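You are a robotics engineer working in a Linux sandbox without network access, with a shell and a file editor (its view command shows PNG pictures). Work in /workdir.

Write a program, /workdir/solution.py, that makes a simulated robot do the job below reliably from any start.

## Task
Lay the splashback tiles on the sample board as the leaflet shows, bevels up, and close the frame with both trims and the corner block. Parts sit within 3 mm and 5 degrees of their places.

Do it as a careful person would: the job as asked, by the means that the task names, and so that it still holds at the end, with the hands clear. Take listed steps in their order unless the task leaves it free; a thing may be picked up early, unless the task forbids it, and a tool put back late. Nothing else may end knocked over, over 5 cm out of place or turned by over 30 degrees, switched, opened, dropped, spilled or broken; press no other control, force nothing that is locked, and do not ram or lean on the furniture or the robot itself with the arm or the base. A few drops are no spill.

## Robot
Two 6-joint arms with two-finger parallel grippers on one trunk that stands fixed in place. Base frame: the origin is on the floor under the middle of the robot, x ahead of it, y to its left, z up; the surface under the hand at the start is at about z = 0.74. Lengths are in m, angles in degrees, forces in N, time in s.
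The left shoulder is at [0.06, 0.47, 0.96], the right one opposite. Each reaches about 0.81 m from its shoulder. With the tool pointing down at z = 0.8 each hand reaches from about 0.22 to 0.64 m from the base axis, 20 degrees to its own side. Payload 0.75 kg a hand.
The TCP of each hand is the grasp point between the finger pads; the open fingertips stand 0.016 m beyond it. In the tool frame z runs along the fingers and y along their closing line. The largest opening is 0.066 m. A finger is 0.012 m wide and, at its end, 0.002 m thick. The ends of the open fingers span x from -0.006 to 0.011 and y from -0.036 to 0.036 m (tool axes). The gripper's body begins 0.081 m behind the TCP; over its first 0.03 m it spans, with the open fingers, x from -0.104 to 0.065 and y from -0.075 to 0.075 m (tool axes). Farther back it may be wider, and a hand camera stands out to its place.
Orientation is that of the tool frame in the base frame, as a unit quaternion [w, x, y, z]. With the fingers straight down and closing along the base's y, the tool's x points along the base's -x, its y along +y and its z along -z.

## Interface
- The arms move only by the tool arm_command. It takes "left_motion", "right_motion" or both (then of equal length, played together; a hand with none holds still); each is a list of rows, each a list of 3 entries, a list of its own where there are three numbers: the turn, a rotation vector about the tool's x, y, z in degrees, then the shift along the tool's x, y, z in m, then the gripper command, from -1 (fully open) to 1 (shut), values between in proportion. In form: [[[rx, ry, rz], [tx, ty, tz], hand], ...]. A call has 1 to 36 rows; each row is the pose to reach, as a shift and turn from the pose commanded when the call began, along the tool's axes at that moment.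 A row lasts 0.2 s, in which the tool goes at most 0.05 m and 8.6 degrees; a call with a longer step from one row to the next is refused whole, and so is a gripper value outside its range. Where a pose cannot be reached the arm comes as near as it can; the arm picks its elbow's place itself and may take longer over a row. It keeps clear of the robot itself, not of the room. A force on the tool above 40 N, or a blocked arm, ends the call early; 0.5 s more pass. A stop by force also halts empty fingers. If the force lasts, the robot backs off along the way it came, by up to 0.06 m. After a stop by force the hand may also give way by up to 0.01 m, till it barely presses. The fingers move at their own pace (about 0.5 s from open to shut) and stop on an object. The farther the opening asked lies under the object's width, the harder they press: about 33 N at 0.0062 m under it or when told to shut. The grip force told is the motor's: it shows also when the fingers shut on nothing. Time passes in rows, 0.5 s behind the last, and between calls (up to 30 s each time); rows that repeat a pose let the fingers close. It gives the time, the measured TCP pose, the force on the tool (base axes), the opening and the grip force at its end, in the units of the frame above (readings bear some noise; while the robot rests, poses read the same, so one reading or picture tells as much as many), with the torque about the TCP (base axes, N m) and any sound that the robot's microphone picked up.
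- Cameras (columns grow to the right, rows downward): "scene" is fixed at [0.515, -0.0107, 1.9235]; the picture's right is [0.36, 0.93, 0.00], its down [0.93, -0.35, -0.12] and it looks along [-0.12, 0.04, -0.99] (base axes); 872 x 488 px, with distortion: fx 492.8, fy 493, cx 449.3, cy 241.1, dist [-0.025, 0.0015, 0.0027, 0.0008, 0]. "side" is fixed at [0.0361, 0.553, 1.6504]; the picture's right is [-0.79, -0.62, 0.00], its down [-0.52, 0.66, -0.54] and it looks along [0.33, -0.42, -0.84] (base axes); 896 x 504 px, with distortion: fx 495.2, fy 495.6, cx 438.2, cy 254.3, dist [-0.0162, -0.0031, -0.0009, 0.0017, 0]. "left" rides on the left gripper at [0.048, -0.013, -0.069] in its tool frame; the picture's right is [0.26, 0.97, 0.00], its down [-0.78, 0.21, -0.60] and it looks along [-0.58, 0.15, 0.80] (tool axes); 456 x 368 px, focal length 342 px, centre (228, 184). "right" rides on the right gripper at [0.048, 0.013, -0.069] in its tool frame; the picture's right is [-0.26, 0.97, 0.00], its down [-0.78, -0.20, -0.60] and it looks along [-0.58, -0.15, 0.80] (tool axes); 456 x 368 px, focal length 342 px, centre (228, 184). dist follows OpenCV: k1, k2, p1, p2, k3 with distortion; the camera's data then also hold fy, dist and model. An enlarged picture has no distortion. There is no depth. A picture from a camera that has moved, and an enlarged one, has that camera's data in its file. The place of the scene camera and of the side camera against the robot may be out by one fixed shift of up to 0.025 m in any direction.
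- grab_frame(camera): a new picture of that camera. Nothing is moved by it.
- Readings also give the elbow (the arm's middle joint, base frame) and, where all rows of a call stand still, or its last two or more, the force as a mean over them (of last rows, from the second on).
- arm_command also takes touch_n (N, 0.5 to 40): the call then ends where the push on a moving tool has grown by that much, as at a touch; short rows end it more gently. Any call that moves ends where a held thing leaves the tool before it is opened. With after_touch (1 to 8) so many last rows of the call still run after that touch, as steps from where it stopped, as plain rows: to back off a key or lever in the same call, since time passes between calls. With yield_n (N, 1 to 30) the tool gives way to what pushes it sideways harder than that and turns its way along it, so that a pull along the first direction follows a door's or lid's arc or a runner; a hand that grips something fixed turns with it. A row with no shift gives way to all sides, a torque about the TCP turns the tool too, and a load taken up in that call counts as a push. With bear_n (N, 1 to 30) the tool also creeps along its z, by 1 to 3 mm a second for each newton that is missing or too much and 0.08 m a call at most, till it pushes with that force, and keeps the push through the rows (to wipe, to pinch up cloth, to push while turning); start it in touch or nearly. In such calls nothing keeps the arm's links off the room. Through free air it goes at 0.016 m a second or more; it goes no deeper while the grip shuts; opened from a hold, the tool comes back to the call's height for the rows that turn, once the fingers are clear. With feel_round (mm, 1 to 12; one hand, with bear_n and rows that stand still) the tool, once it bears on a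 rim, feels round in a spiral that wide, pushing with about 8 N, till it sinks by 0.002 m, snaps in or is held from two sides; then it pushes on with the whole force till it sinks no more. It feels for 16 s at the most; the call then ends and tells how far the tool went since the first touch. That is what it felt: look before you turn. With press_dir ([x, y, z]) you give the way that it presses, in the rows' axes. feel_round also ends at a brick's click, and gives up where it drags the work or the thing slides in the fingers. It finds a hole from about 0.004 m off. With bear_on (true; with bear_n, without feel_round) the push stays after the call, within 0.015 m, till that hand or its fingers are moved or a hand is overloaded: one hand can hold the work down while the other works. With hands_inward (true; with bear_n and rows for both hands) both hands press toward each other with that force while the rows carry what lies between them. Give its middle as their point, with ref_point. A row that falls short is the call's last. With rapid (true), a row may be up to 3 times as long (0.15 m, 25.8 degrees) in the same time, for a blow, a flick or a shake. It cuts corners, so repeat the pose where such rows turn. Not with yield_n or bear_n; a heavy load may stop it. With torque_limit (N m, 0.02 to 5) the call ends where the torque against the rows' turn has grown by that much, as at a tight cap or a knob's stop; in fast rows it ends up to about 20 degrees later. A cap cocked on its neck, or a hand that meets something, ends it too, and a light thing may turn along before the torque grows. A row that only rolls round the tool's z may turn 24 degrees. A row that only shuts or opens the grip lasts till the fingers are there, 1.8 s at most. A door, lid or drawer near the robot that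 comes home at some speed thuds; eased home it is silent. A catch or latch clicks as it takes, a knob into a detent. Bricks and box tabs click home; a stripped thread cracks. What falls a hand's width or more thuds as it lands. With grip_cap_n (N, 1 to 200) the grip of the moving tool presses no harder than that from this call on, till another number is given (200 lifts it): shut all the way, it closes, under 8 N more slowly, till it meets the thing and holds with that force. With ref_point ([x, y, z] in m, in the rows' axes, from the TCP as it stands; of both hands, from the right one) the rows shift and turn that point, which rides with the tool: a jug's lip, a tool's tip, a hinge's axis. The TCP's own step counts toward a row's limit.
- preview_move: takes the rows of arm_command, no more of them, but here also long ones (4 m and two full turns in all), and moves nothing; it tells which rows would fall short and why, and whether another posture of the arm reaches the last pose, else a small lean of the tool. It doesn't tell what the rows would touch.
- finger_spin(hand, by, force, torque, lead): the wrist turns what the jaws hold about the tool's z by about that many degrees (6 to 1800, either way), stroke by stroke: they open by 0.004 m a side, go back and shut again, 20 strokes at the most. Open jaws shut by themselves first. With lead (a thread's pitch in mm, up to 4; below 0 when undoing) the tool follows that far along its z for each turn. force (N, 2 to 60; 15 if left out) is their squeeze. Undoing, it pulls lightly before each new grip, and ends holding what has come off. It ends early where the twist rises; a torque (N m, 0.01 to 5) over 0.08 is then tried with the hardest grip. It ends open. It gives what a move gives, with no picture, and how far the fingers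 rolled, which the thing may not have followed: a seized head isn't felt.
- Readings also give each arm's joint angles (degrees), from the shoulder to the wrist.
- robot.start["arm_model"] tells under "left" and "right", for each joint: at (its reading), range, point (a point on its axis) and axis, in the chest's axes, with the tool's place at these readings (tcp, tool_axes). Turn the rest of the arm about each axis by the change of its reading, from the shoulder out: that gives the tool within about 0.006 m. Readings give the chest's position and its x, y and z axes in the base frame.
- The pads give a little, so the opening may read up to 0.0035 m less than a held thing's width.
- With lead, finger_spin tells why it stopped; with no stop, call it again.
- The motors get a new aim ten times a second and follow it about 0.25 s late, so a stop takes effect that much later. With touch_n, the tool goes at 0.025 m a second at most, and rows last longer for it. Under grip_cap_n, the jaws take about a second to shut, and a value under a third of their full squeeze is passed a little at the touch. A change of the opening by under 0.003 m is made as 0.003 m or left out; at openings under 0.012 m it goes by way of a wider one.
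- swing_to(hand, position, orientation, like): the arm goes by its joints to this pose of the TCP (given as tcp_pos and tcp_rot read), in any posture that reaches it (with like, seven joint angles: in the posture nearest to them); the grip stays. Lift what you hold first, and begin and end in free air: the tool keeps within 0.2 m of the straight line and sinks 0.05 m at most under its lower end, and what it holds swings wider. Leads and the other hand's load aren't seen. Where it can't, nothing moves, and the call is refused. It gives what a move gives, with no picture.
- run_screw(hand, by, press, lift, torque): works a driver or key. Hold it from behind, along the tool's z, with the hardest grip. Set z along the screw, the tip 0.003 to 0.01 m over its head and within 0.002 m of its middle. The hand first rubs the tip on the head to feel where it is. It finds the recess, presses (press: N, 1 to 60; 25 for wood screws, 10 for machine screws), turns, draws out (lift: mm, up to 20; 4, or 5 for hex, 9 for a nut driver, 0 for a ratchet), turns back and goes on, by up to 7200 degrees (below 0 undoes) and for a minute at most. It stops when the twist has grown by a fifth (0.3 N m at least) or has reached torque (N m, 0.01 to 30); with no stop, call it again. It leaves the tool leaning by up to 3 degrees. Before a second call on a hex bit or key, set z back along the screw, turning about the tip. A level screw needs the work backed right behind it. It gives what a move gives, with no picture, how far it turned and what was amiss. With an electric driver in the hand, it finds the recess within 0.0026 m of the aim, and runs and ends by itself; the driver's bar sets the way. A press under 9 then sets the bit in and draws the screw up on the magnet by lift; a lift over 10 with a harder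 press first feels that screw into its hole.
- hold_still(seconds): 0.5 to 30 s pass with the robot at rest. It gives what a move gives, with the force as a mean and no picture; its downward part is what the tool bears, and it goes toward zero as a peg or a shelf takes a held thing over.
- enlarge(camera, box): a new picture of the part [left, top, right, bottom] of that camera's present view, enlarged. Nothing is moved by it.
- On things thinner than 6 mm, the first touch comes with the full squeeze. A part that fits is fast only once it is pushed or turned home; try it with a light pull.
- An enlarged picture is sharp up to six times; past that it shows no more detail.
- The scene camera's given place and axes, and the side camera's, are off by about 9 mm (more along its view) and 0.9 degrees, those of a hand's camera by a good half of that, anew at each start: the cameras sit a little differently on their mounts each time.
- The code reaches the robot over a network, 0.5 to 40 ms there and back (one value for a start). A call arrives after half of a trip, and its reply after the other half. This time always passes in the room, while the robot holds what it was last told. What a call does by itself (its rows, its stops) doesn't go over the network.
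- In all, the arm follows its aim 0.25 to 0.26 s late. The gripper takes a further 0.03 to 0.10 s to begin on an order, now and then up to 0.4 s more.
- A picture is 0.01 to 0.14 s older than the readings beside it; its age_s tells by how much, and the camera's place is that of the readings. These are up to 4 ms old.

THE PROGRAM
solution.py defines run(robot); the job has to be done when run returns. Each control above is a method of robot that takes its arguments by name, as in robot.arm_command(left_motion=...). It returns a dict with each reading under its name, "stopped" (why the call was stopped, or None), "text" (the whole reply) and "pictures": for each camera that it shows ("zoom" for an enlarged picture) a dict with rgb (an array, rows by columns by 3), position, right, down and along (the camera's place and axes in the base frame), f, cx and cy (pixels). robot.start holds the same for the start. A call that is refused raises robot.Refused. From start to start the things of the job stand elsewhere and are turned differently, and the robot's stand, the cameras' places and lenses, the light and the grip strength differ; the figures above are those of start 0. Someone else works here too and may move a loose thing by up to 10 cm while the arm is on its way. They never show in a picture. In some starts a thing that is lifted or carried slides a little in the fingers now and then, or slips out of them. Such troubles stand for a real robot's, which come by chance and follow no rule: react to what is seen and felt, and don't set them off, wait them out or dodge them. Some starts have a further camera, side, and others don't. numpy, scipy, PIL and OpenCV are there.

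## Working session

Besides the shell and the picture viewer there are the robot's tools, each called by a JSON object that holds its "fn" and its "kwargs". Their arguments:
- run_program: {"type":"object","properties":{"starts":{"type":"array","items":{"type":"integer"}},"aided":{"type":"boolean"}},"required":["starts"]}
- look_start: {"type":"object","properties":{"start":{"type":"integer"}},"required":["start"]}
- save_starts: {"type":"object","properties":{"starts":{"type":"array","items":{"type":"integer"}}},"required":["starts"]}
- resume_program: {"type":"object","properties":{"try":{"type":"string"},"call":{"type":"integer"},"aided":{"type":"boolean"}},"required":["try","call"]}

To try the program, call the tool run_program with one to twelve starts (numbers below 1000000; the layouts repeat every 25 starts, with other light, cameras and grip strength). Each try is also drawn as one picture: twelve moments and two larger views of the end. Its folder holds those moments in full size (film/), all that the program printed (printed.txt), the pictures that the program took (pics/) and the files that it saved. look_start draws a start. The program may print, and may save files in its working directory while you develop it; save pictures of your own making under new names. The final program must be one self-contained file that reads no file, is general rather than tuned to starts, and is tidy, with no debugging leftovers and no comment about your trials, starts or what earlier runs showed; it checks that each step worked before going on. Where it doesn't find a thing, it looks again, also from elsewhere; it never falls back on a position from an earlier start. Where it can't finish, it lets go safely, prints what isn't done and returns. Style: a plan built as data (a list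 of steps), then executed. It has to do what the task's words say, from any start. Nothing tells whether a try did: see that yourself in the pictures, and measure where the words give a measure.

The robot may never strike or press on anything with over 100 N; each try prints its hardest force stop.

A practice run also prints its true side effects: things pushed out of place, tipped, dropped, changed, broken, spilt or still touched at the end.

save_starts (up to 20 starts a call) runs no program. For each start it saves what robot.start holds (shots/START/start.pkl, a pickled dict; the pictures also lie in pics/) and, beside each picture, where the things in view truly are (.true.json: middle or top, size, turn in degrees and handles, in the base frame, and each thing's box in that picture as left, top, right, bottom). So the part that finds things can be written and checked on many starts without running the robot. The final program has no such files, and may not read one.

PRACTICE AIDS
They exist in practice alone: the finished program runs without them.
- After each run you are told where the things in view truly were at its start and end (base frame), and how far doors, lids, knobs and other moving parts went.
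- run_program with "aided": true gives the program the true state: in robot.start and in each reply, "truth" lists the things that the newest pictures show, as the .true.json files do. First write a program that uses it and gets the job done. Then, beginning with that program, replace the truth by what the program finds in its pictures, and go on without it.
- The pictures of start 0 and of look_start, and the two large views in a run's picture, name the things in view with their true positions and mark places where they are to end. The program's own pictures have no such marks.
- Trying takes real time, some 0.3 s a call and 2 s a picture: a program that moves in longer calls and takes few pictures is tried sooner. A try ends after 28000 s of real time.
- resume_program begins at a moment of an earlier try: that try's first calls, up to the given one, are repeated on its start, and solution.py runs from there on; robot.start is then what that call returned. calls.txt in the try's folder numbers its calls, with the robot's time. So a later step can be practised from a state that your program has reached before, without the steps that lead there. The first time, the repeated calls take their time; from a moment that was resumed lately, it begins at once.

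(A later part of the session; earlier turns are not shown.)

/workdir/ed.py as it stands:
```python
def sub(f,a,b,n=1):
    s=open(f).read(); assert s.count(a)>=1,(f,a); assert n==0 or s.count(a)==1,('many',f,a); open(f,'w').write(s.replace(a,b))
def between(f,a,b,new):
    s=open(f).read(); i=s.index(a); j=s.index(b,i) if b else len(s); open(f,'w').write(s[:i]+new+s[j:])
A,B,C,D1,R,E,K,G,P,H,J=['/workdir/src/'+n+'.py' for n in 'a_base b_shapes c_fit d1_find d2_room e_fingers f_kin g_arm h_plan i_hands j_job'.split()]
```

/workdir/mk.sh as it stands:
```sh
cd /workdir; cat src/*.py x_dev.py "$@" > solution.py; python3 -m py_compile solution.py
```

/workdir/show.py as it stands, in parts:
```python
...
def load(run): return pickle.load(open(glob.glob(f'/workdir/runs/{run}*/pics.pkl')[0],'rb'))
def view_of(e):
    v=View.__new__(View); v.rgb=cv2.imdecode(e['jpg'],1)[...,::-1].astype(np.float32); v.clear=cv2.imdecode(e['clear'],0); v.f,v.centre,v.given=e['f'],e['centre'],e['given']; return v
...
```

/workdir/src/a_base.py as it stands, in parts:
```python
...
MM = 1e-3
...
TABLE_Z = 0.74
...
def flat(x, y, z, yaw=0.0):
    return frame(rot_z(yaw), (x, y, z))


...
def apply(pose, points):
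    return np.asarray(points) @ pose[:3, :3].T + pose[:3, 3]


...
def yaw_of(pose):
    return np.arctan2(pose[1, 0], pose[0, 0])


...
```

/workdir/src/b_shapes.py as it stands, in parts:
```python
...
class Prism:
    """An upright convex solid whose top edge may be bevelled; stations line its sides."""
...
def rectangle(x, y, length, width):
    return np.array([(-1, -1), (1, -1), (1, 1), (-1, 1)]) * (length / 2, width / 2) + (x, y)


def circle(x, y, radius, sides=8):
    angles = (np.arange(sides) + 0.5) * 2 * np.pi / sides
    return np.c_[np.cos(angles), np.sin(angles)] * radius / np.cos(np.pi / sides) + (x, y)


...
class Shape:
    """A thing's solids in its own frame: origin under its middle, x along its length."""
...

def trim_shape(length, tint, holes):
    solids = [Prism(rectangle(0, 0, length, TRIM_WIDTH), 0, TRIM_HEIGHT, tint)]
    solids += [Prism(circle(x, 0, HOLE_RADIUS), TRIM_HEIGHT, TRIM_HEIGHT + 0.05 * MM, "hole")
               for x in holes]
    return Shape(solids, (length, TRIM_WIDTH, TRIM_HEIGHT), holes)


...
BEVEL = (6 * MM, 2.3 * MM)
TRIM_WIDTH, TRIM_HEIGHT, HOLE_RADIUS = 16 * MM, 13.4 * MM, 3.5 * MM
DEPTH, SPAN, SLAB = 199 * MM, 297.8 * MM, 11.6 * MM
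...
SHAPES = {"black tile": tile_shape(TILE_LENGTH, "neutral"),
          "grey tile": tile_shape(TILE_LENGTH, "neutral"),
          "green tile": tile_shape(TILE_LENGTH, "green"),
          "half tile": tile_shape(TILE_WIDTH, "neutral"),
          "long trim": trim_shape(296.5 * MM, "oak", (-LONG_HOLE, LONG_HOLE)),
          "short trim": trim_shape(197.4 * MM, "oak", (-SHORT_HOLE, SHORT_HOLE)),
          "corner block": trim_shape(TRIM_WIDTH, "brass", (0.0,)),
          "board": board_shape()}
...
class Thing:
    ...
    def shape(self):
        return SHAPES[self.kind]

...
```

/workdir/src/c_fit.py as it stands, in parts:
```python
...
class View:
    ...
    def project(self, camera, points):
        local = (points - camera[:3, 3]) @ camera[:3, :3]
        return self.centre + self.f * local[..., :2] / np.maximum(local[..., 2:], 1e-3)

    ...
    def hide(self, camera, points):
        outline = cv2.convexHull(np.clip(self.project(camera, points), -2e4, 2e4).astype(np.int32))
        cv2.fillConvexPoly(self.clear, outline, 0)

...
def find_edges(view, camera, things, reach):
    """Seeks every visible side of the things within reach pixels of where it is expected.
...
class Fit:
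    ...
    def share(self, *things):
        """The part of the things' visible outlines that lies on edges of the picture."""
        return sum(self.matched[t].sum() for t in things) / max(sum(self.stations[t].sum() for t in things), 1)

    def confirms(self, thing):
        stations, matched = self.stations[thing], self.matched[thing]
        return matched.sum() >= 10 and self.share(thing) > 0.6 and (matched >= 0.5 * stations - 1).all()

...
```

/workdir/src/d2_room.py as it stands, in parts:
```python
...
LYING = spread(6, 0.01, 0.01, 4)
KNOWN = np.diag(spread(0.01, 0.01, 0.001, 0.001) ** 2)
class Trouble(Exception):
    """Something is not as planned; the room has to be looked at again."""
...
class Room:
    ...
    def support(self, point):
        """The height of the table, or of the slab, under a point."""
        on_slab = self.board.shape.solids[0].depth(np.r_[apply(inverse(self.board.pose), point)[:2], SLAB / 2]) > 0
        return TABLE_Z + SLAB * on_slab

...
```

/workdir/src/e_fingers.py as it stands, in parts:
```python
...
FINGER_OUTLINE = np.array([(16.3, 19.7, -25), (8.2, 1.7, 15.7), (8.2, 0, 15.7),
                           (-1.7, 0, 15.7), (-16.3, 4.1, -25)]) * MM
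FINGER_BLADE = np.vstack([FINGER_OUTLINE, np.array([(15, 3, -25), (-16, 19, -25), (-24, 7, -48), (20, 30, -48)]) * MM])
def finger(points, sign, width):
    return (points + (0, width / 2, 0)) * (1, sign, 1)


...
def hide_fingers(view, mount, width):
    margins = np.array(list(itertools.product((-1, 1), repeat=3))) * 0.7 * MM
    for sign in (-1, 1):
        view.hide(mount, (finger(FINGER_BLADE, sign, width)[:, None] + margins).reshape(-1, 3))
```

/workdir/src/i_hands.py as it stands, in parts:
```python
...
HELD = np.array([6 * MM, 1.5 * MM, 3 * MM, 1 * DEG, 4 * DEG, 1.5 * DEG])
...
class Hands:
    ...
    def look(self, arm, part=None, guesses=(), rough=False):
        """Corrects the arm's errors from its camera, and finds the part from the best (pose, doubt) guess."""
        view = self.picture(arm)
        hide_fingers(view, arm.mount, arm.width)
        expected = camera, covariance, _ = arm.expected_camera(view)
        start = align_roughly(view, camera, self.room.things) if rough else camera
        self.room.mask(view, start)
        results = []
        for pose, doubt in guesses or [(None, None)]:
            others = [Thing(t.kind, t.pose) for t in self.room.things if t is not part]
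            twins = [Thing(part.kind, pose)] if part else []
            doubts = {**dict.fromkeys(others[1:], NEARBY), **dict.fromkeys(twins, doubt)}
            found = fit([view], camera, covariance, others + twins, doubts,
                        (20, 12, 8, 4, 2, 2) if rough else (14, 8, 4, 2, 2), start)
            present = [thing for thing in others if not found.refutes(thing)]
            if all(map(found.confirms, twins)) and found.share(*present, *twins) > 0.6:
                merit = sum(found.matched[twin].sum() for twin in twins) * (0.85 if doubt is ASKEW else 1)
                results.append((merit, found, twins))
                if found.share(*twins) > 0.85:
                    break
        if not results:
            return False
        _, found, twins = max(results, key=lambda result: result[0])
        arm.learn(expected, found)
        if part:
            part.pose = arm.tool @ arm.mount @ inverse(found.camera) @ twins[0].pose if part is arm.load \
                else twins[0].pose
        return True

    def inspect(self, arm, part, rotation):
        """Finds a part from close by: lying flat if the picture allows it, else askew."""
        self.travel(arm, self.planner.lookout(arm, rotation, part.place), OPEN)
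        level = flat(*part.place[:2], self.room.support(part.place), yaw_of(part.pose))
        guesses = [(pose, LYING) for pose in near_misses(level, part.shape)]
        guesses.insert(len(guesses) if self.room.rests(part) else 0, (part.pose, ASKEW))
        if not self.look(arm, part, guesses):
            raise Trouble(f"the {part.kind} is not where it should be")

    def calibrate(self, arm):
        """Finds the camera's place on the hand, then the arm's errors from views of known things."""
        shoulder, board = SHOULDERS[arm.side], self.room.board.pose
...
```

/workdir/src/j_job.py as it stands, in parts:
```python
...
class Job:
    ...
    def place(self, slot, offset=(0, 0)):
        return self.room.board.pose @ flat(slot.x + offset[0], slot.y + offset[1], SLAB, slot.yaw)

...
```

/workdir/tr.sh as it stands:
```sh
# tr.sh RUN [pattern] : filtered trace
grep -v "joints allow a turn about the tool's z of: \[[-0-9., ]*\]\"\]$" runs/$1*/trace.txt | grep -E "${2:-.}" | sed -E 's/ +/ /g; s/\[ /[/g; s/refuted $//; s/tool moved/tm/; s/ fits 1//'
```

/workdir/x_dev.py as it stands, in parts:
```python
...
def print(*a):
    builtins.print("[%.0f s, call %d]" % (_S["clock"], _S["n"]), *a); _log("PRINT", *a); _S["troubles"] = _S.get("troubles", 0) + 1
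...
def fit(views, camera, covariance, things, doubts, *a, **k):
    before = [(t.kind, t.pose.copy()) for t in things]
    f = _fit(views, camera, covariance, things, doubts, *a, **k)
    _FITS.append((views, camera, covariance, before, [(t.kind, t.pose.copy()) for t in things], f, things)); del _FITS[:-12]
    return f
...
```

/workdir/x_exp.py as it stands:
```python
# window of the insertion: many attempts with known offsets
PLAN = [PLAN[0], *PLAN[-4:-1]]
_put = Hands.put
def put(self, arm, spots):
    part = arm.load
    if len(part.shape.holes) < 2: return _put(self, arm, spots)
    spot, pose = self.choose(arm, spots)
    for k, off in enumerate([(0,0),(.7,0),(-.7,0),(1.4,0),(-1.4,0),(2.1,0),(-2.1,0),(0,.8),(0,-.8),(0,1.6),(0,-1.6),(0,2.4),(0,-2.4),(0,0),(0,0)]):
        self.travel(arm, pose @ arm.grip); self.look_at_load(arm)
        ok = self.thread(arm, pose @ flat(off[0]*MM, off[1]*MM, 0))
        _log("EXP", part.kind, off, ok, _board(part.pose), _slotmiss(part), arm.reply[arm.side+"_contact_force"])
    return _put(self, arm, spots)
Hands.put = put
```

View /workdir/v/a.jpg

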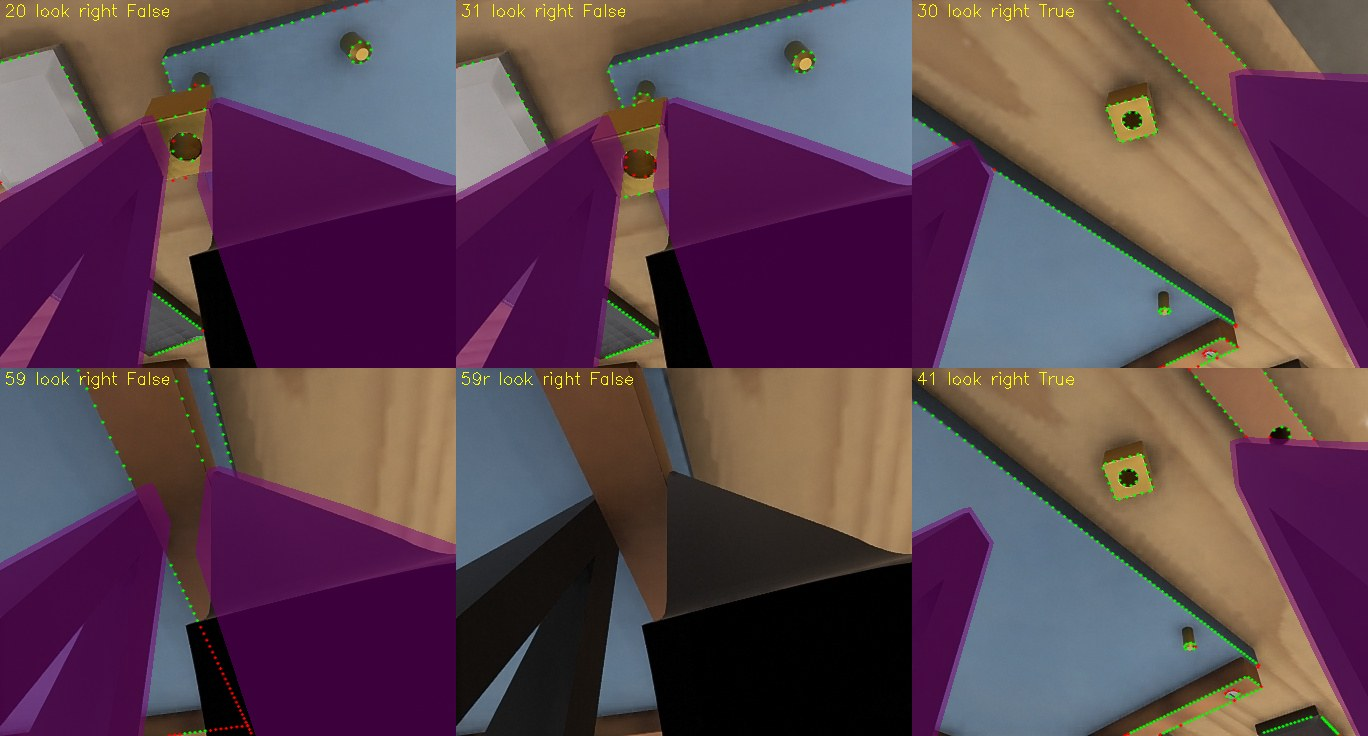

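```bash
cd /workdir && cat > t25.py <<'E'
from ed import *
between(E,'FINGER_BLADE =','\n\n\ndef finger(','''FINGER_BLADE = np.vstack([FINGER_OUTLINE, np.array([(15, 3, -25), (-16, 19, -25), (-24, 7, -48), (20, 30, -48)]) * MM])
FINGER_ROOT = np.array([(14, 1.4, -35), (-10, -2.7, -35), (-24, -2, -40), (14, 20, -35), (-24, 20, -40)]) * MM''')
between(E,'    for sign in (-1, 1):\n        view.hide',None,'''    for sign, points in itertools.product((-1, 1), (FINGER_BLADE, FINGER_ROOT)):
        view.hide(mount, (finger(points, sign, width)[:, None] + margins).reshape(-1, 3))
''')
E
python3 t25.py; cat > t24.py <<'E'
from show import *
L=load('015'); L7=load('017'); ims=[]
for x in (L7[59],L7[31],L[45],L[99],L7[30],L[25]):
    vv=view_of(x); vv.clear[:]=1; hide_fingers(vv,*x['extra'][:2]); im=np.clip(vv.rgb[...,::-1]*1.8,0,255).astype(np.uint8)
    cv2.drawContours(im,cv2.findContours(1-vv.clear,cv2.RETR_LIST,cv2.CHAIN_APPROX_NONE)[0],-1,(255,0,255),1); ims.append(im)
cv2.imwrite('v/a.jpg',np.vstack([np.hstack(ims[:3]),np.hstack(ims[3:6])]))
E
python3 t24.py
```

```text
(no output)
```

View /workdir/v/a.jpg

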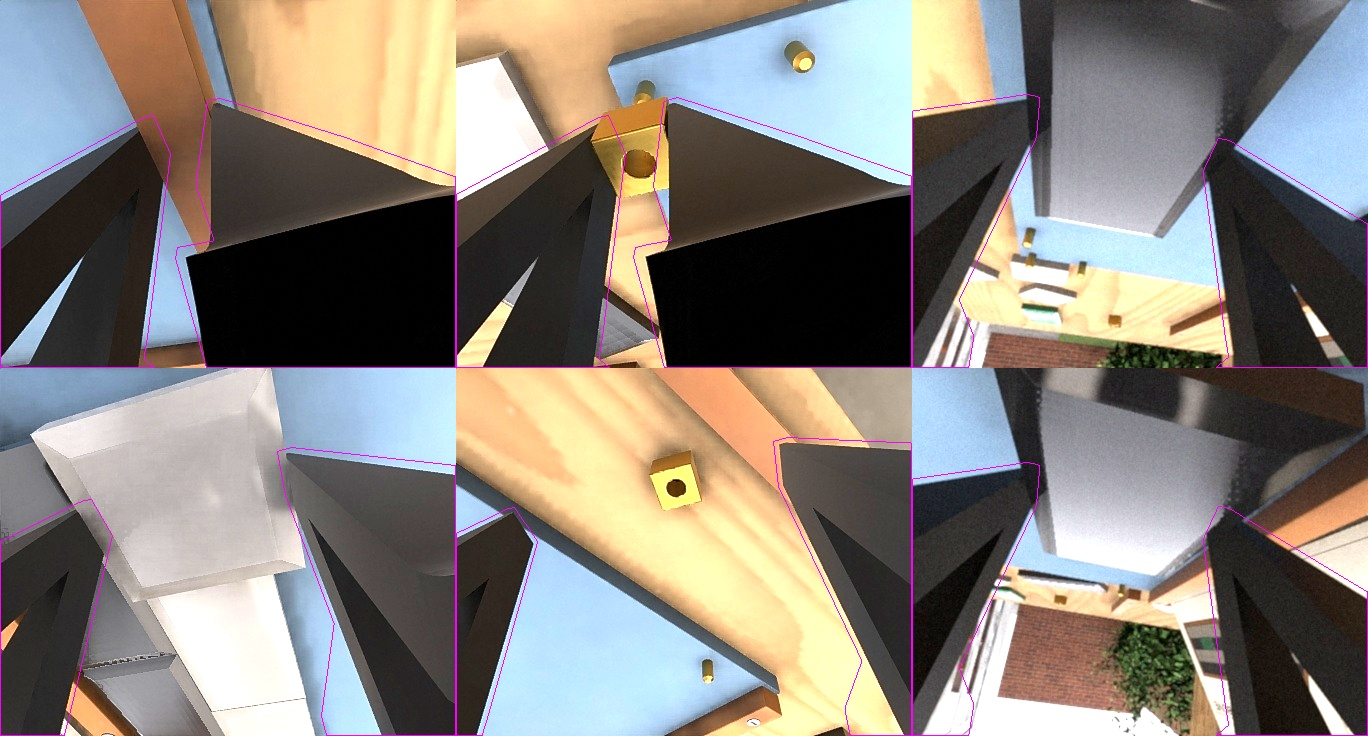

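```bash
cd /workdir && cat > t25.py <<'E'
from ed import *
sub(C,'''    def confirms(self, thing):
        stations, matched = self.stations[thing], self.matched[thing]
        return matched.sum() >= 10 and''','''    def confirms(self, thing, least=10):
        stations, matched = self.stations[thing], self.matched[thing]
        return matched.sum() >= least and''')
sub(H,'''            if all(map(found.confirms, twins)) and found.share(*present, *twins) > 0.6:''','''            if all(found.confirms(twin, 6 if doubt is HELD else 10) for twin in twins) \\
                    and found.share(*present, *twins) > 0.6:''')
sub(H,'''            raise Trouble(f"the {part.kind} is not where it should be")
''','''            raise Trouble(f"the {part.kind} is not where it should be")
        if apply(part.pose, part.shape.corners)[:, 2].min() < level[2, 3] - 1.5 * MM:
            self.look(arm, part, [guess for guess in guesses if guess[1] is LYING])
''')
E
python3 t25.py; cat > t24.py <<'E'
from show import *
L=load('017')
for n in (30,41,52,19):
    e=L[n]; v=view_of(e)
    for size,h in ((16,13.4),(15.6,13.4),(15.3,13.4),(16,12.4)):
        S=Shape([Prism(rectangle(0,0,size*MM,size*MM),0,h*MM,'brass'),Prism(circle(0,0,HOLE_RADIUS),h*MM,h*MM+.05*MM,'hole')],(size*MM,size*MM,h*MM),(0.,)); SHAPES['corner block']=S
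        th=[Thing(*t) for t in e['after']]; b=th[-1]; b.pose=flat(*b.place[:2],TABLE_Z,yaw_of(b.pose))
        f=fit([v],e['camera'],KNOWN,th,{b:LYING},(8,4,2,2)); ed=find_edges(v,f.camera,th,2); m=ed.owner==len(th)-1
        miss=((v.project(f.camera,apply(b.pose,ed.local[m]))-ed.pixel[m])*ed.normal[m]).sum(1)
        print(n,size,h,f.matched[b],np.round(miss,1))
E
python3 t24.py
```

```text
30 16 13.4 [10. 15.] [ 1.5  1.5  1.1  1.   0.8  0.7  0.5  0.6  0.1  0.5  1.4  0.9  0.7  0.4  0.2  1.6  1.2  0.7  0.3  0.8 -1.1 -0.7 -0.4 -0.2 -0.2 -0.2 -0.5 -0.2]
30 15.6 13.4 [12. 16.] [ 0.3  0.5  0.4  0.4  0.3 -0.   0.   0.3 -0.   0.4  1.   0.7  0.4  0.2  0.2  0.5  0.3  0.2 -0.2  0.3 -0.7 -0.4 -0.4 -0.4 -0.6 -0.5 -0.5  0.1]
30 15.3 13.4 [12. 16.] [-0.2  0.1 -0.   0.1  0.1 -0.6 -0.4 -0.2 -0.3  0.1  0.6  0.2 -0.  -0.2 -0.1  0.1 -0.1 -0.2 -0.4  0.1 -0.8 -0.4 -0.4 -0.3 -0.5 -0.4 -0.5 -0. ]
30 16 12.4 [11. 15.] [ 0.9  1.   0.7  0.7  0.6  0.3  0.2  0.4 -0.   0.4  1.5  1.   0.7  0.4  0.3  1.4  1.2  0.7  0.1  0.8 -1.  -0.5 -0.3 -0.2 -0.4 -0.5 -0.7 -0.2]
41 16 13.4 [10. 16.] [ 1.4  0.9  1.3  1.3  1.1  0.6  0.8  0.5  1.1  0.8  0.8  0.6  0.5  0.3  0.6  0.6  0.7  0.5  0.2  0.4 -0.2 -0.9 -0.6 -0.4 -0.1  0.1 -0.2 -0.2]
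41 15.6 13.4 [12. 16.] [ 0.5  0.2  0.5  0.5  0.4 -0.1  0.2  0.   0.5  0.2  0.6  0.4  0.3  0.1  0.3  0.2  0.2  0.1 -0.2  0.1 -0.1 -0.5 -0.3 -0.2 -0.3 -0.2 -0.5 -0.3]
41 15.3 13.4 [12. 16.] [ 0.1 -0.2  0.1  0.1  0.  -0.6 -0.2 -0.4  0.1 -0.2  0.2  0.1 -0.1 -0.2  0.1 -0.2 -0.  -0.2 -0.5 -0.1 -0.2 -0.5 -0.2 -0.2 -0.2 -0.3 -0.6 -0.4]
41 16 12.4 [12. 16.] [ 1.   0.6  1.   1.1  1.   0.2  0.5  0.2  0.9  0.6  0.7  0.5  0.5  0.3  0.7  0.5  0.7  0.4  0.   0.4 -0.3 -0.9 -0.5 -0.4 -0.2 -0.1 -0.4 -0.4]
52 16 13.4 [ 8. 16.] [ 1.7  1.5  1.5  1.3  1.4  1.2  0.3  0.5  0.7  1.1  1.   0.5  0.2  0.3  0.2  0.4  0.3  0.2  0.   0.4 -0.8 -0.7 -0.9  0.1 -0.3  0.   0.   0.1]
52 15.6 13.4 [12. 16.] [ 0.6  0.5  0.4  0.4  0.5  0.4 -0.4 -0.1  0.   0.5  0.7  0.4  0.2  0.3  0.3  0.1 -0.   0.  -0.2 -0.1 -0.6 -0.2 -0.4  0.4 -0.5 -0.4 -0.5 -0.1]
52 15.3 13.4 [12. 16.] [ 0.1  0.1 -0.1 -0.   0.1 -0.2 -0.9 -0.7 -0.5  0.   0.3 -0.  -0.2  0.   0.  -0.2 -0.3 -0.3 -0.3 -0.3 -0.7 -0.1 -0.3  0.5 -0.4 -0.5 -0.6 -0.3]
52 16 12.4 [10. 16.] [ 1.4  1.4  1.2  1.1  1.2  0.9  0.   0.2  0.4  0.9  0.7  0.4  0.1  0.3  0.2  0.2  0.2  0.1 -0.2  0.2 -0.9 -0.7 -0.8  0.2 -0.3 -0.1 -0.2 -0.1]
19 16 13.4 [11. 16.] [ 0.9  0.8  0.8  0.4  0.4  1.   1.   0.5  0.2  0.3  1.3  1.1  0.5  0.5  0.2  1.2  1.   0.2 -0.1  0.1 -0.2 -0.4 -0.1  0.  -0.4 -0.2 -0.3 -0.2]
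19 15.6 13.4 [12. 16.] [ 0.   0.1  0.3  0.1  0.3  0.1  0.3  0.  -0.1  0.3  0.5  0.3 -0.1  0.1  0.1  0.2  0.2 -0.2 -0.3  0.1 -0.3 -0.4 -0.1  0.  -0.3 -0.2 -0.3 -0.3]
19 15.3 13.4 [12. 16.] [-0.3 -0.3 -0.1 -0.2 -0.  -0.3 -0.  -0.4 -0.4 -0.1  0.  -0.1 -0.5 -0.3 -0.3 -0.1 -0.2 -0.6 -0.6 -0.3 -0.3 -0.4 -0.1  0.  -0.3 -0.2 -0.3 -0.3]
19 16 12.4 [12. 16.] [ 0.4  0.5  0.7  0.4  0.5  0.5  0.7  0.3  0.1  0.3  0.9  0.7  0.3  0.5  0.3  0.9  0.7  0.1 -0.1  0.5 -0.4 -0.5 -0.1  0.  -0.4 -0.3 -0.4 -0.4]
```

```bash
cd /workdir && cat > t25.py <<'E'
from ed import *
sub(H,'''        if apply(part.pose, part.shape.corners)[:, 2].min() < level[2, 3] - 1.5 * MM:
            self.look(arm, part, [guess for guess in guesses if guess[1] is LYING])
''','')
sub(H,'''            if all(found.confirms(twin, 6 if doubt is HELD else 10) for twin in twins) \\
                    and found.share(*present, *twins) > 0.6:''','''            if found.share(*present, *twins) > 0.6 and all(
                    found.confirms(twin, 6 if doubt is HELD else 10)
                    and twin.place[2] > self.room.support(twin.place) - 1.5 * MM for twin in twins):''')
sub(B,'''def trim_shape(length, tint, holes):
    solids = [Prism(rectangle(0, 0, length, TRIM_WIDTH), 0, TRIM_HEIGHT, tint)]''','''def trim_shape(length, width, tint, holes):
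    solids = [Prism(rectangle(0, 0, length, width), 0, TRIM_HEIGHT, tint)]''')
sub(B,'(length, TRIM_WIDTH, TRIM_HEIGHT), holes)','(length, width, TRIM_HEIGHT), holes)')
sub(B,'296.5 * MM, "oak"','296.5 * MM, TRIM_WIDTH, "oak"')
sub(B,'197.4 * MM, "oak"','197.4 * MM, TRIM_WIDTH, "oak"')
sub(B,'trim_shape(TRIM_WIDTH, "brass"','trim_shape(15.5 * MM, 15.5 * MM, "brass"')
sub(B,'13.4 * MM, 3.5 * MM','13.4 * MM, 3.6 * MM')
E
python3 t25.py; bash mk.sh x_exp.py
```

```text
(no output)
```

{"fn": "run_program", "kwargs": {"starts": [0]}}

```text
start 0: the program ran to its end; ended at 911 s after 1100 calls; force stops 0; side effects: panel side is still touched; picture: runs/018_start0/film.png
truly, at the start (base frame, m): black tile middle [0.401, 0.487, 0.745], turned 167.0 degrees; black tile middle [0.432, 0.247, 0.745], turned 84.0 degrees; black tile middle [0.524, -0.291, 0.745], turned -160.0 degrees; grey half tile middle [0.411, -0.275, 0.745], turned -2.0 degrees; grey tile middle [0.325, 0.184, 0.745], turned -112.0 degrees; grey tile middle [0.535, 0.343, 0.745], turned -84.0 degrees; grey half tile middle [0.418, -0.362, 0.745], turned -116.0 degrees; black tile middle [0.649, 0.209, 0.745], turned 28.0 degrees; green tile middle [0.415, -0.502, 0.745], turned -83.0 degrees; black tile middle [0.635, 0.335, 0.745], turned 125.0 degrees; grey half tile middle [0.336, -0.31, 0.745], turned -144.0 degrees; grey tile middle [0.428, 0.36, 0.745], turned 3.0 degrees; grey tile middle [0.541, 0.201, 0.745], turned -99.0 degrees; grey half tile middle [0.677, -0.339, 0.745], turned -143.0 degrees; short oak trim middle [0.61, -0.38, 0.747], turned -90.0 degrees; long oak trim middle [0.308, -0.065, 0.747], turned -89.0 degrees
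truly, at the end (base frame, m): black tile middle [0.401, 0.487, 0.745], turned 167.0 degrees; black tile middle [0.432, 0.247, 0.745], turned 84.0 degrees; black tile middle [0.524, -0.291, 0.745], turned -160.0 degrees; grey half tile middle [0.411, -0.275, 0.745], turned -2.0 degrees; grey tile middle [0.325, 0.184, 0.745], turned -112.0 degrees; grey tile middle [0.535, 0.343, 0.745], turned -84.0 degrees; grey half tile middle [0.418, -0.362, 0.745], turned -116.0 degrees; black tile middle [0.649, 0.209, 0.745], turned 28.0 degrees; green tile middle [0.415, -0.502, 0.745], turned -83.0 degrees; black tile middle [0.635, 0.335, 0.745], turned 125.0 degrees; grey half tile middle [0.336, -0.31, 0.745], turned -144.0 degrees; grey tile middle [0.428, 0.36, 0.745], turned 3.0 degrees; grey tile middle [0.541, 0.201, 0.745], turned -99.0 degrees; grey half tile middle [0.677, -0.339, 0.745], turned -143.0 degrees; short oak trim middle [0.502, -0.204, 0.776], turned -180.0 degrees; long oak trim middle [0.407, -0.05, 0.759], turned -90.0 degrees
[332 s, call 363] Trouble: the long trim does not go down.
[773 s, call 927] Trouble: the short trim does not go down.
dev abort
cpu 52 s
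```

```bash
cd /workdir && bash tr.sh 018 'EXP|refine|settle x|CARRY|take:' | awk '$2>=60 && $2<=700' | sed -E 's/b\(.*\| / /; s/max [0-9.]+//' | cut -c1-140 | awk '{$1="";print}' | head -130
```

```text
 63 settle x1 [2.6 1.3] -> [-0.6 1.1]
 66 CARRY right long trim [313.2 -72.2 740. ] cost 0.1 tilt 0 off 0 spots 1
 69 settle x0 [0.9 0.9] -> [0.9 0.9]
 71 take: width 15.0 miss [-1.2 -0.7 -1.9] rot [0.1 -0.2 -0.1] F [0.4 0.4 6.5]
 76 refine#28 [-0.5 -1.1 -0. 0. -0. 0. ] slot[2.7 1.3 17.9]
 84 settle x8 [0.9 -0.1 2.2 -0.1] -> [-0.1 0.5 -0.1 0.5]
 86 EXP long trim (0, 0) True 1.0 0.1 89.9) slot[-0.7 0.2 5.6] [-1.8, -5.4, 2.3]
 91 refine#32 [-0.5 0.4 -0. -0. -0. 0.2] slot[1.1 0.4 17. ]
 92 settle x1 [0.5 -1.4 -0.2 -1.4] -> [0.4 -0.3 -0.2 -0.3]
 94 EXP long trim (0.7, 0) False 0.1 -0.5 89.5) slot[-0.5 1.2 12.1] [-5.4, -6.6, 14.0]
 99 refine#36 [-0.2 -0.5 -0. 0. -0. 0.1] slot[-0.5 -0.2 17.5]
 107 settle x8 [-1.6 -0.7 -1.5 -0.8] -> [-1.9 -0.2 -2.5 -0.2]
 109 EXP long trim (-0.7, 0) True -0.0 0.2 90.0) slot[-0.7 -0.1 7.3] [-0.9, -0.7, 2.5]
 114 refine#40 [-0.3 0.1 -0. -0. -0. 0.3] slot[1.1 3.6 18.6]
 122 settle x8 [-0.2 0.7 -0.1 0.7] -> [-0.7 -1. 0.8 -1. ]
 124 EXP long trim (1.4, 0) False -0.5 -0.3 89.5) slot[2. 1.6 12.4] [-1.4, -0.9, 13.0]
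 129 refine#44 [-0.3 0.2 -0. -0. -0. 0.4] slot[-0.4 0.3 16.8]
 134 settle x5 [-0.8 0.6 -1.6 0.7] -> [-0. 0. 0.2 0. ]
 136 EXP long trim (-1.4, 0) False -0.5 -0.7 89.5) slot[1.8 0.6 12.5] [-1.8, -1.4, 7.4]
 141 refine#48 [-0.1 0. 0. -0. -0. 0.2] slot[1.1 3.5 17.1]
 141 settle x0 [0.2 0.2 0.2 0.2] -> [0.2 0.2 0.2 0.2]
 143 EXP long trim (2.1, 0) False -0.1 -0.2 89.8) slot[1.4 4. 12.7] [-1.9, -2.4, 12.4]
 148 refine#52 [-0.7 0.3 -0. -0. 0. 0.8] slot[-0.5 0.2 18.8]
 156 settle x8 [-0.7 0.6 -3. 0.7] -> [-0.7 -0. -1.2 -0. ]
 158 EXP long trim (-2.1, 0) False -0.2 -0.8 89.9) slot[0.3 -0.3 8.2] [0.9, 0.1, 1.5]
 163 refine#56 [-0.7 -0.5 0. -0. -0. 0.7] slot[0.6 1.9 19.1]
 163 settle x0 [0.4 0.2 -0.3 0.2] -> [0.4 0.2 -0.3 0.2]
 165 EXP long trim (0, 0.8) False 0.3 -1.4 90.0) slot[-1.7 -0.8 6.8] [-2.1, -2.4, 7.7]
 170 refine#60 [-0.5 0.6 -0. -0. -0. 1. ] slot[2.5 3.9 21.4]
 178 settle x8 [2.4 1.6 -2.6 1.6] -> [-0.5 1.7 1.1 1.6]
 180 EXP long trim (0, -0.8) False 0.3 -1.9 88.5) slot[2.1 0.6 8.4] [-0.7, -0.6, 5.3]
 185 refine#64 [-1.5 -0.3 0. -0. -0. 0.2] slot[-0.9 1.2 17.2]
 186 settle x1 [0.9 0. -1.3 0. ] -> [0.1 -0.2 -0. -0.2]
 188 EXP long trim (0, 1.6) False 0.0 0.1 89.4) slot[-0.9 -0.4 9.6] [-4.7, -8.7, 1.9]
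 193 refine#68 [-1.7 0. 0. -0. -0. 0. ] slot[-0.1 1.4 18.9]
 201 settle x8 [-2.2 -0.2 -3.7 -0.2] -> [-0.3 -1.2 0.1 -1.2]
 203 EXP long trim (0, -1.6) False -0.2 0.8 90.6) slot[0.9 0. 12.3] [-4.1, -4.9, 5.8]
 208 refine#72 [0.1 -0. -0. -0. -0. 0.4] slot[0.9 2.5 20.8]
 216 settle x8 [2.7 0.3 0.6 0.3] -> [0.6 -1.7 0.9 -1.7]
 218 EXP long trim (0, 2.4) True -0.2 0.2 90.0) slot[-1.6 -0.6 7. ] [-3.6, -3.9, 3.1]
 223 refine#76 [1. 0.3 -0. 0. -0. 0. ] slot[3. 2.7 18.5]
 231 settle x8 [-0.4 1.1 -0.8 1.1] -> [-0.5 -0.3 -0.1 -0.3]
 233 EXP long trim (0, -2.4) True 0.6 -0.1 89.8) slot[-1.8 -0.3 5.4] [2.3, 3.9, 0.7]
 238 refine#80 [0.8 0.4 -0. 0. -0. 0.1] slot[1.9 1.1 17.9]
 241 settle x3 [1.2 -0.3 0.5 -0.3] -> [0.4 -0.1 -0.1 -0.1]
 243 EXP long trim (0, 0) False -0.2 -0.0 90.3) slot[1.1 2.1 13.4] [0.1, 0.6, 15.4]
 248 refine#84 [-1.1 -0.7 -0. 0. 0. -0.3] slot[1.4 0.8 19.6]
 255 settle x7 [-1.1 -1.1 0.9 -1.1] -> [0.3 0.3 -0.2 0.3]
 257 EXP long trim (0, 0) False -0.5 1.9 90.0) slot[-0.8 0.2 9.9] [-4.2, -5.4, 3.7]
 262 refine#88 [-1.1 -0.4 0. 0. 0. -0.8] slot[1.2 0.3 19.2]
 270 settle x8 [-1.8 -1.4 1.4 -1.5] -> [-0.1 -0.9 -1. -0.9]
 277 refine#92 [1.3 -0.2 0. 0. 0. -0.2] slot[3.1 1.9 18.1]
 284 settle x7 [1.2 0.4 2.8 0.4] -> [0.2 -0.1 -0.3 -0.1]
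 291 refine#96 [0.7 0.8 -0. -0. -0. 0.4] slot[2.2 3.4 19.6]
 299 settle x8 [1. 0.6 0.6 0.6] -> [0.2 0.4 -0.1 0.4]
 306 refine#100 [0.6 0.6 -0. 0. -0. 0.8] slot[1.3 0.1 18.3]
 307 settle x1 [1.6 -0.5 -1.4 -0.4] -> [0.1 -0.1 0.1 -0.1]
 314 refine#104 [0.6 -0.9 -0. -0. -0. 0.6] slot[2.3 1.8 20.2]
 319 settle x5 [3.4 -0.3 0.5 -0.2] -> [0. 0.3 -0. 0.3]
 326 refine#108 [0.9 0.3 0. 0. -0. 0.1] slot[3.6 2.6 19.2]
 332 settle x6 [1.4 0.9 0.7 0.9] -> [-0.1 -0.4 -0.2 -0.4]
 339 refine#112 [1.1 -0.1 -0. -0. -0. 0.4] slot[4.8 4.3 21.3]
 347 settle x8 [3.6 -0. 2.3 -0. ] -> [-0.3 -1.2 -0.4 -1.2]
 354 refine#116 [0.9 -0.2 0. 0. -0. 0.3] slot[3.1 0.2 20.8]
 361 settle x7 [2.1 0. 0.7 0.1] -> [0.3 -0.1 0.3 -0.1]
 380 CARRY right long trim [374.4 -1.5 740. ] cost 0.1 tilt 0 off 0 spots 1
 383 settle x0 [-0.4 -1.7] -> [-0.4 -1.7]
 385 take: width 15.0 miss [0.1 -0.3 0.4] rot [0.2 -0.1 0.1] F [-3.9 -5.9 3. ]
 390 refine#130 [-0.2 -0.1 -0. 0. -0. -0.2] slot[-0.8 0.6 16.6]
 395 settle x5 [-1.5 -0.4 -1.9 -0.4] -> [-0.1 0.4 -0. 0.4]
 397 EXP long trim (0, 0) False 0.4 -1.5 90.2) slot[-1.3 -0.6 6.4] [-4.2, -5.5, 4.0]
 402 refine#134 [-0.4 0.2 -0. 0. -0. 0.5] slot[1.3 0.7 17.8]
 407 settle x5 [1.6 -1.4 -1.2 -1.4] -> [-0.1 -0.4 0.1 -0.4]
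 409 EXP long trim (0.7, 0) False -0.5 -0.6 89.4) slot[1.9 1.3 12.4] [-5.1, -6.7, 9.9]
 414 refine#138 [-0.5 -0.1 -0. -0. -0. 0.3] slot[0.6 0.6 18.7]
 420 settle x6 [-1.1 -0.3 -0.4 -0.3] -> [-0.1 0.1 -0.1 0.1]
 422 EXP long trim (-0.7, 0) True -0.2 0.2 89.9) slot[-0.3 -0.9 6.9] [-2.5, -2.6, 1.5]
 427 refine#142 [-0.4 -0.1 -0. 0. -0. 0.2] slot[1.1 2.6 17.9]
 427 settle x0 [-0.1 -0.2 0. -0.2] -> [-0.1 -0.2 0. -0.2]
 429 EXP long trim (1.4, 0) False -0.3 -0.3 89.7) slot[2.1 3.5 12.7] [-0.4, -0.3, 11.1]
 434 refine#146 [-0.1 0. -0. -0. -0. 0.2] slot[-0.1 0.2 21.7]
 442 settle x8 [-1.9 -0.7 -2.2 -0.7] -> [-0. -1.7 0.2 -1.7]
 444 EXP long trim (-1.4, 0) False 0.0 2.0 90.3) slot[-0.5 -0.4 7.1] [-3.6, -4.6, 4.0]
 449 refine#150 [-0.2 0. -0. 0. -0. 0.1] slot[2.4 5.7 19.3]
 457 settle x8 [1.3 1.9 0.8 1.9] -> [-1.2 -0.9 -1.4 -0.9]
 459 EXP long trim (2.1, 0) False -0.5 -0.6 89.4) slot[2.2 4.8 12.9] [-0.7, -0.6, 8.3]
 464 refine#154 [-0.3 -0.3 -0. -0. -0. 0.4] slot[2.6 0.1 20.9]
 472 settle x8 [1.2 -0. 0.5 -0. ] -> [-0.8 0.1 -0.4 0.1]
 474 EXP long trim (-2.1, 0) False 0.2 2.0 90.1) slot[-0.9 -0.8 8.4] [-1.0, -1.2, 2.7]
 479 refine#158 [-0.6 0.2 -0. -0. -0. 0.4] slot[0.5 4.4 21.7]
 487 settle x8 [-0.8 2.1 -0.5 2. ] -> [0.7 -0.6 1.3 -0.6]
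 489 EXP long trim (0, 0.8) False 0.0 -0.1 89.1) slot[2. 0.6 11.6] [-3.0, -3.2, 11.0]
 494 refine#162 [-1.4 -0. -0. -0. -0. 0.4] slot[0.7 1.4 19.4]
 502 settle x8 [-0.7 -0.4 -2.5 -0.3] -> [-0.8 0.3 -1.2 0.3]
 504 EXP long trim (0, -0.8) False 0.3 0.1 89.6) slot[0.3 0.6 9.7] [-2.7, -3.8, 10.3]
 509 refine#166 [-1.5 -0.4 -0. -0. -0. 0.4] slot[0.7 2.5 20.6]
 517 settle x8 [1.1 0.4 0.1 0.4] -> [0.3 0.1 0.7 0.1]
 519 EXP long trim (0, 1.6) False -0.3 -0.7 88.9) slot[0.9 -0.1 9.5] [-2.9, -2.2, 3.4]
 524 refine#170 [-1.6 0.1 -0. -0. -0. 0.2] slot[2.8 2.9 21.5]
 532 settle x8 [-0.9 0.6 -0.5 0.6] -> [-0.2 -0.5 -0.3 -0.5]
 534 EXP long trim (0, -1.6) False -0.4 1.0 89.7) slot[3.3 -0.5 12.7] [-3.3, -3.3, 9.2]
 539 refine#174 [-1.7 0.2 -0. 0. -0. 0.1] slot[-3. 1.4 19.7]
 542 settle x3 [-2.2 -0.4 -2.1 -0.4] -> [-0. 0.3 -0.3 0.3]
 544 EXP long trim (0, 2.4) True 0.0 -0.4 90.1) slot[0.1 0.3 7.7] [-0.8, -1.5, 2.0]
 549 refine#178 [-2. -0.1 0. 0. -0. -0.1] slot[1.1 2.7 19.7]
 550 settle x1 [-3.1 0.9 -2.6 0.9] -> [-0.3 0.3 0.2 0.2]
 552 EXP long trim (0, -2.4) False 0.2 0.1 90.1) slot[4.6 -0.4 11. ] [-5.2, -7.0, 11.0]
 557 refine#182 [-1.3 0. 0. 0. 0. -0.2] slot[0.8 3.2 21.5]
 564 settle x7 [-1.8 0.9 -0.3 0.9] -> [0.1 -0.1 -0.4 -0.1]
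 566 EXP long trim (0, 0) False -0.5 1.7 90.0) slot[-0.6 0.1 12.2] [0.4, 0.3, 5.0]
 571 refine#186 [0.6 -0.4 -0. -0. -0. 0.6] slot[1.5 2.1 20. ]
 572 settle x1 [1.3 0.2 -1.5 0.2] -> [0.3 0.4 0.2 0.4]
 574 EXP long trim (0, 0) False -0.1 0.1 89.5) slot[1.1 0.9 14.4] [-6.4, -9.1, 14.7]
 579 refine#190 [0.4 0.2 -0. -0. -0. 0.6] slot[1.8 2. 18.7]
 587 settle x8 [1.7 0.4 -0.6 0.4] -> [-0.3 0.1 0.6 0.1]
 594 refine#194 [0.9 0.1 -0. 0. -0. 0.2] slot[1.9 2.1 21.3]
 602 settle x8 [0.8 -0.1 -0.7 -0.1] -> [-0.3 -1.6 -0.1 -1.6]
 609 refine#198 [0.7 0. -0. 0. -0. 0.1] slot[2.1 2.6 17.9]
 617 settle x8 [2. 0.2 -0. 0.2] -> [-0.6 0.1 0.2 0.1]
 624 refine#202 [0.9 -0.2 -0. 0. -0. 0.5] slot[1.7 1.9 20. ]
 632 settle x8 [1.2 0.9 -0.9 1. ] -> [-0.1 -0.4 -0.9 -0.4]
 642 settle x0 [-0.1 -1.1] -> [-0.1 -1.1]
 648 settle x0 [-0.8 -0.2] -> [-0.8 -0.2]
 651 CARRY right short trim [610.5 -391.4 740. ] cost 0.1 tilt 0 off 0 spots 1
 654 settle x0 [0.6 -0.7] -> [0.6 -0.7]
 656 take: width 15.0 miss [1.2 -0.5 0.4] rot [0.1 -0.4 0.1] F [0.3 0.1 5.3]
 661 refine#210 [-0.2 -0.5 -0. 0. -0. -0. ] slot[-0.7 -0.7 14.5]
 665 settle x4 [-1.2 -1.1 -1.2 -1. ] -> [0.3 0.1 0.3 0.3]
 667 EXP short trim (0, 0) True 0.5 -0.9 -0.1) slot[-0.5 0.8 7.1] [-7.2, -4.7, 2.2]
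 672 refine#214 [0.6 -0.6 0. -0. -0. 0.2] slot[5. 2.3 18.9]
```

```bash
cd /workdir && python3 -c "
import json,glob
t=json.load(open(glob.glob('shots/0/pics/*scene.true.json')[0]))
print([x for x in t['things'] if 'trim' in x['name']], [k for k in t if k!='things'])"; bash tr.sh 018 | awk '$2>=490 && $2<=552' | grep -E "look|refine|glide" | sed -E 's/b\([^|]*\| / /; s/max [0-9.]+//; s/True //; s/long trim//' | cut -c1-200 | head -32;  python3 show.py 018 169 170 171 173 174 175
```

```text
[{'name': 'short oak trim', 'centre': [0.61, -0.38, 0.747], 'size': [0.198, 0.016, 0.014], 'yaw': -90.0, 'tilt': 0, 'foot_top_z': [0.74, 0.754], 'box': [269, 384, 352, 422]}, {'name': 'long oak trim', 'centre': [0.308, -0.065, 0.747], 'size': [0.297, 0.016, 0.014], 'yaw': -89.0, 'tilt': 0, 'foot_top_z': [0.74, 0.754], 'box': [336, 211, 453, 262]}] ['time_s']
 432.9 491 look#160 share 0.92 of 75 tm [-0. -0. 0.] [-0. -0. 0.]  [23. 0.] [24. 0.] vs guess [0.6 0.3 -1.2 -0.1 0.2 -0.1]  -0.0 0.0 89.8) slot[1.2 0.2 24.7]  
 433.9 492 glide: miss [-0.4 -0.3 0.3] rot [0.1 -0. 0.3] F [-1.5 -0.8 2.1]
 433.9 493 look#161 share 0.92 of 73 tm [0.2 0. 0. ] [0. -0. -0.]  [23. 0.] [24. 0.] vs guess [0.3 0.2 -0.1 -0.3 0.1 -0.2]  -0.4 -0.4 90.1) slot[2.1 1.7 19.4]  
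 433.9 494 refine#162 [-1.4 -0. -0. -0. -0. 0.4] slot[0.7 1.4 19.4] 
 442.2 504 look#163 share 0.85 of 60 tm [-0.2 0. -0. ] [0. -0. -0.]  [23. 0.] [25. 0.] vs guess [0.5 0.5 1.2 -0.5 0.1 -0.2]  0.3 0.1 89.6) slot[0.3 1.2 9.7]  
 444.0 506 look#164 share 0.92 of 83 tm [-0.1 -0. -0. ] [-0. 0. 0.]  [23. 0.] [24. 0.] vs guess [0.5 0.5 -1.2 0.1 0.3 0.1]  0.2 -0.2 90.3) slot[2.1 2. 26.9]  
 445.0 507 glide: miss [2. 1.1 1.4] rot [0.2 -0.2 -0. ] F [0.4 1.5 1.2]
 445.0 508 look#165 share 0.93 of 81 tm [0.3 0.1 0.1] [0. -0. -0.]  [23. 0.] [25. 0.] vs guess [0.3 0.3 0. -0.2 0.2 -0.1]  -0.5 -0.5 89.8) slot[2.2 3.2 20.7]  
 445.0 509 refine#166 [-1.5 -0.4 -0. -0. -0. 0.4] slot[0.7 2.5 20.6] 
 453.2 519 look#167 share 0.89 of 62 tm [-0.2 0. -0.1] [-0. 0. 0.]  [21. 0.] [24. 0.] vs guess [0.4 0.3 1.6 0.5 0.1 -0.4]  -0.3 -0.7 88.9) slot[0.9 0.1 9.5]  
 455.0 521 look#168 share 0.90 of 83 tm [0.2 -0.1 -0. ] [-0. -0. -0.]  [22. 0.] [25. 0.] vs guess [1.3 0.5 -2.1 1. 0.4 0.4]  0.2 -0.7 90.4) slot[1.4 -0.2 27.5]  
 456.0 522 glide: miss [1.4 1. 2.5] rot [0.6 -0.2 -0.2] F [-3.6 -5. 0.9]
 456.0 523 look#169 share 0.89 of 79 tm [-0.2 0. -0. ] [-0. 0. 0.]  [22. 0.] [24. 0.] vs guess [-0.1 0.6 -0.2 -0.3 0.1 -0.1]  -0.5 -0.9 89.7) slot[4.4 3.5 21.5]  
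 456.0 524 refine#170 [-1.6 0.1 -0. -0. -0. 0.2] slot[2.8 2.9 21.5] 
 464.0 534 look#171 share 0.92 of 60 tm [-0.2 0. -0. ] [0. -0. 0.]  [22. 0.] [23. 0.] vs guess [0. 0.4 2.6 -0.6 0. -0.6]  -0.4 1.0 89.7) slot[3.3 -0.1 12.7]  
 465.8 536 look#172 share 0.91 of 79 tm [-0. -0.1 -0. ] [-0.1 0. -0. ]  [22. 0.] [25. 0.] vs guess [1.3 0.7 -2.6 1. 0.5 0.5]  0.6 -1.0 91.0) slot[-0.5 0.6 24.9]  
 466.8 537 glide: miss [-0.4 -0.7 0.6] rot [0.4 -0.1 0. ] F [1.4 0.6 1.4]
 466.8 538 look#173 share 0.89 of 76 tm [0. 0.1 0.1] [0. -0. 0.]  [22. 0.] [25. 0.] vs guess [0. 0.1 -0. -0.2 0.1 -0.1]  -0.4 -0.7 89.9) slot[-1.3 1.2 19.7]  
 466.8 539 refine#174 [-1.7 0.2 -0. 0. -0. 0.1] slot[-3. 1.4 19.7] 
 471.5 544 look#175 share 0.81 of 58 tm [0. -0. 0.1] [0. -0. 0.]  [22. 0.] [25. 0.] vs guess [1.6 0.5 0.3 -0.1 0.4 0.1]  0.0 -0.4 90.1) slot[0.1 0.9 7.7]  
 473.4 546 look#176 share 0.89 of 84 tm [-0.1 -0.2 -0.2] [-0. 0. 0.]  [22. 0.] [25. 0.] vs guess [0.1 0. -0.5 -0.5 0.1 -0.2]  0.1 0.3 89.5) slot[0. -0.5 27. ]  
 474.4 547 glide: miss [-0.8 1.1 0.6] rot [0. 0.2 0.1] F [0.5 1. 2. ]
 474.4 548 look#177 share 0.92 of 79 tm [-0. 0.1 0. ] [0. -0. 0.]  [23. 0.] [25. 0.] vs guess [0.1 0.4 -0.1 -0.3 0.2 -0.2]  -0.1 -0.3 89.9) slot[3. 3.3 19.6]  
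 474.4 549 refine#178 [-2. -0.1 0. 0. -0. -0.1] slot[1.1 2.7 19.7] 
 477.4 552 look#179 share 0.88 of 68 tm [0. 0.1 0. ] [0. -0. 0.]  [22. 0.] [25. 0.] vs guess [1.7 0.4 0.5 -0.2 0.4 0.2]  0.2 0.1 90.1) slot[4.6 0. 11. ]  
```

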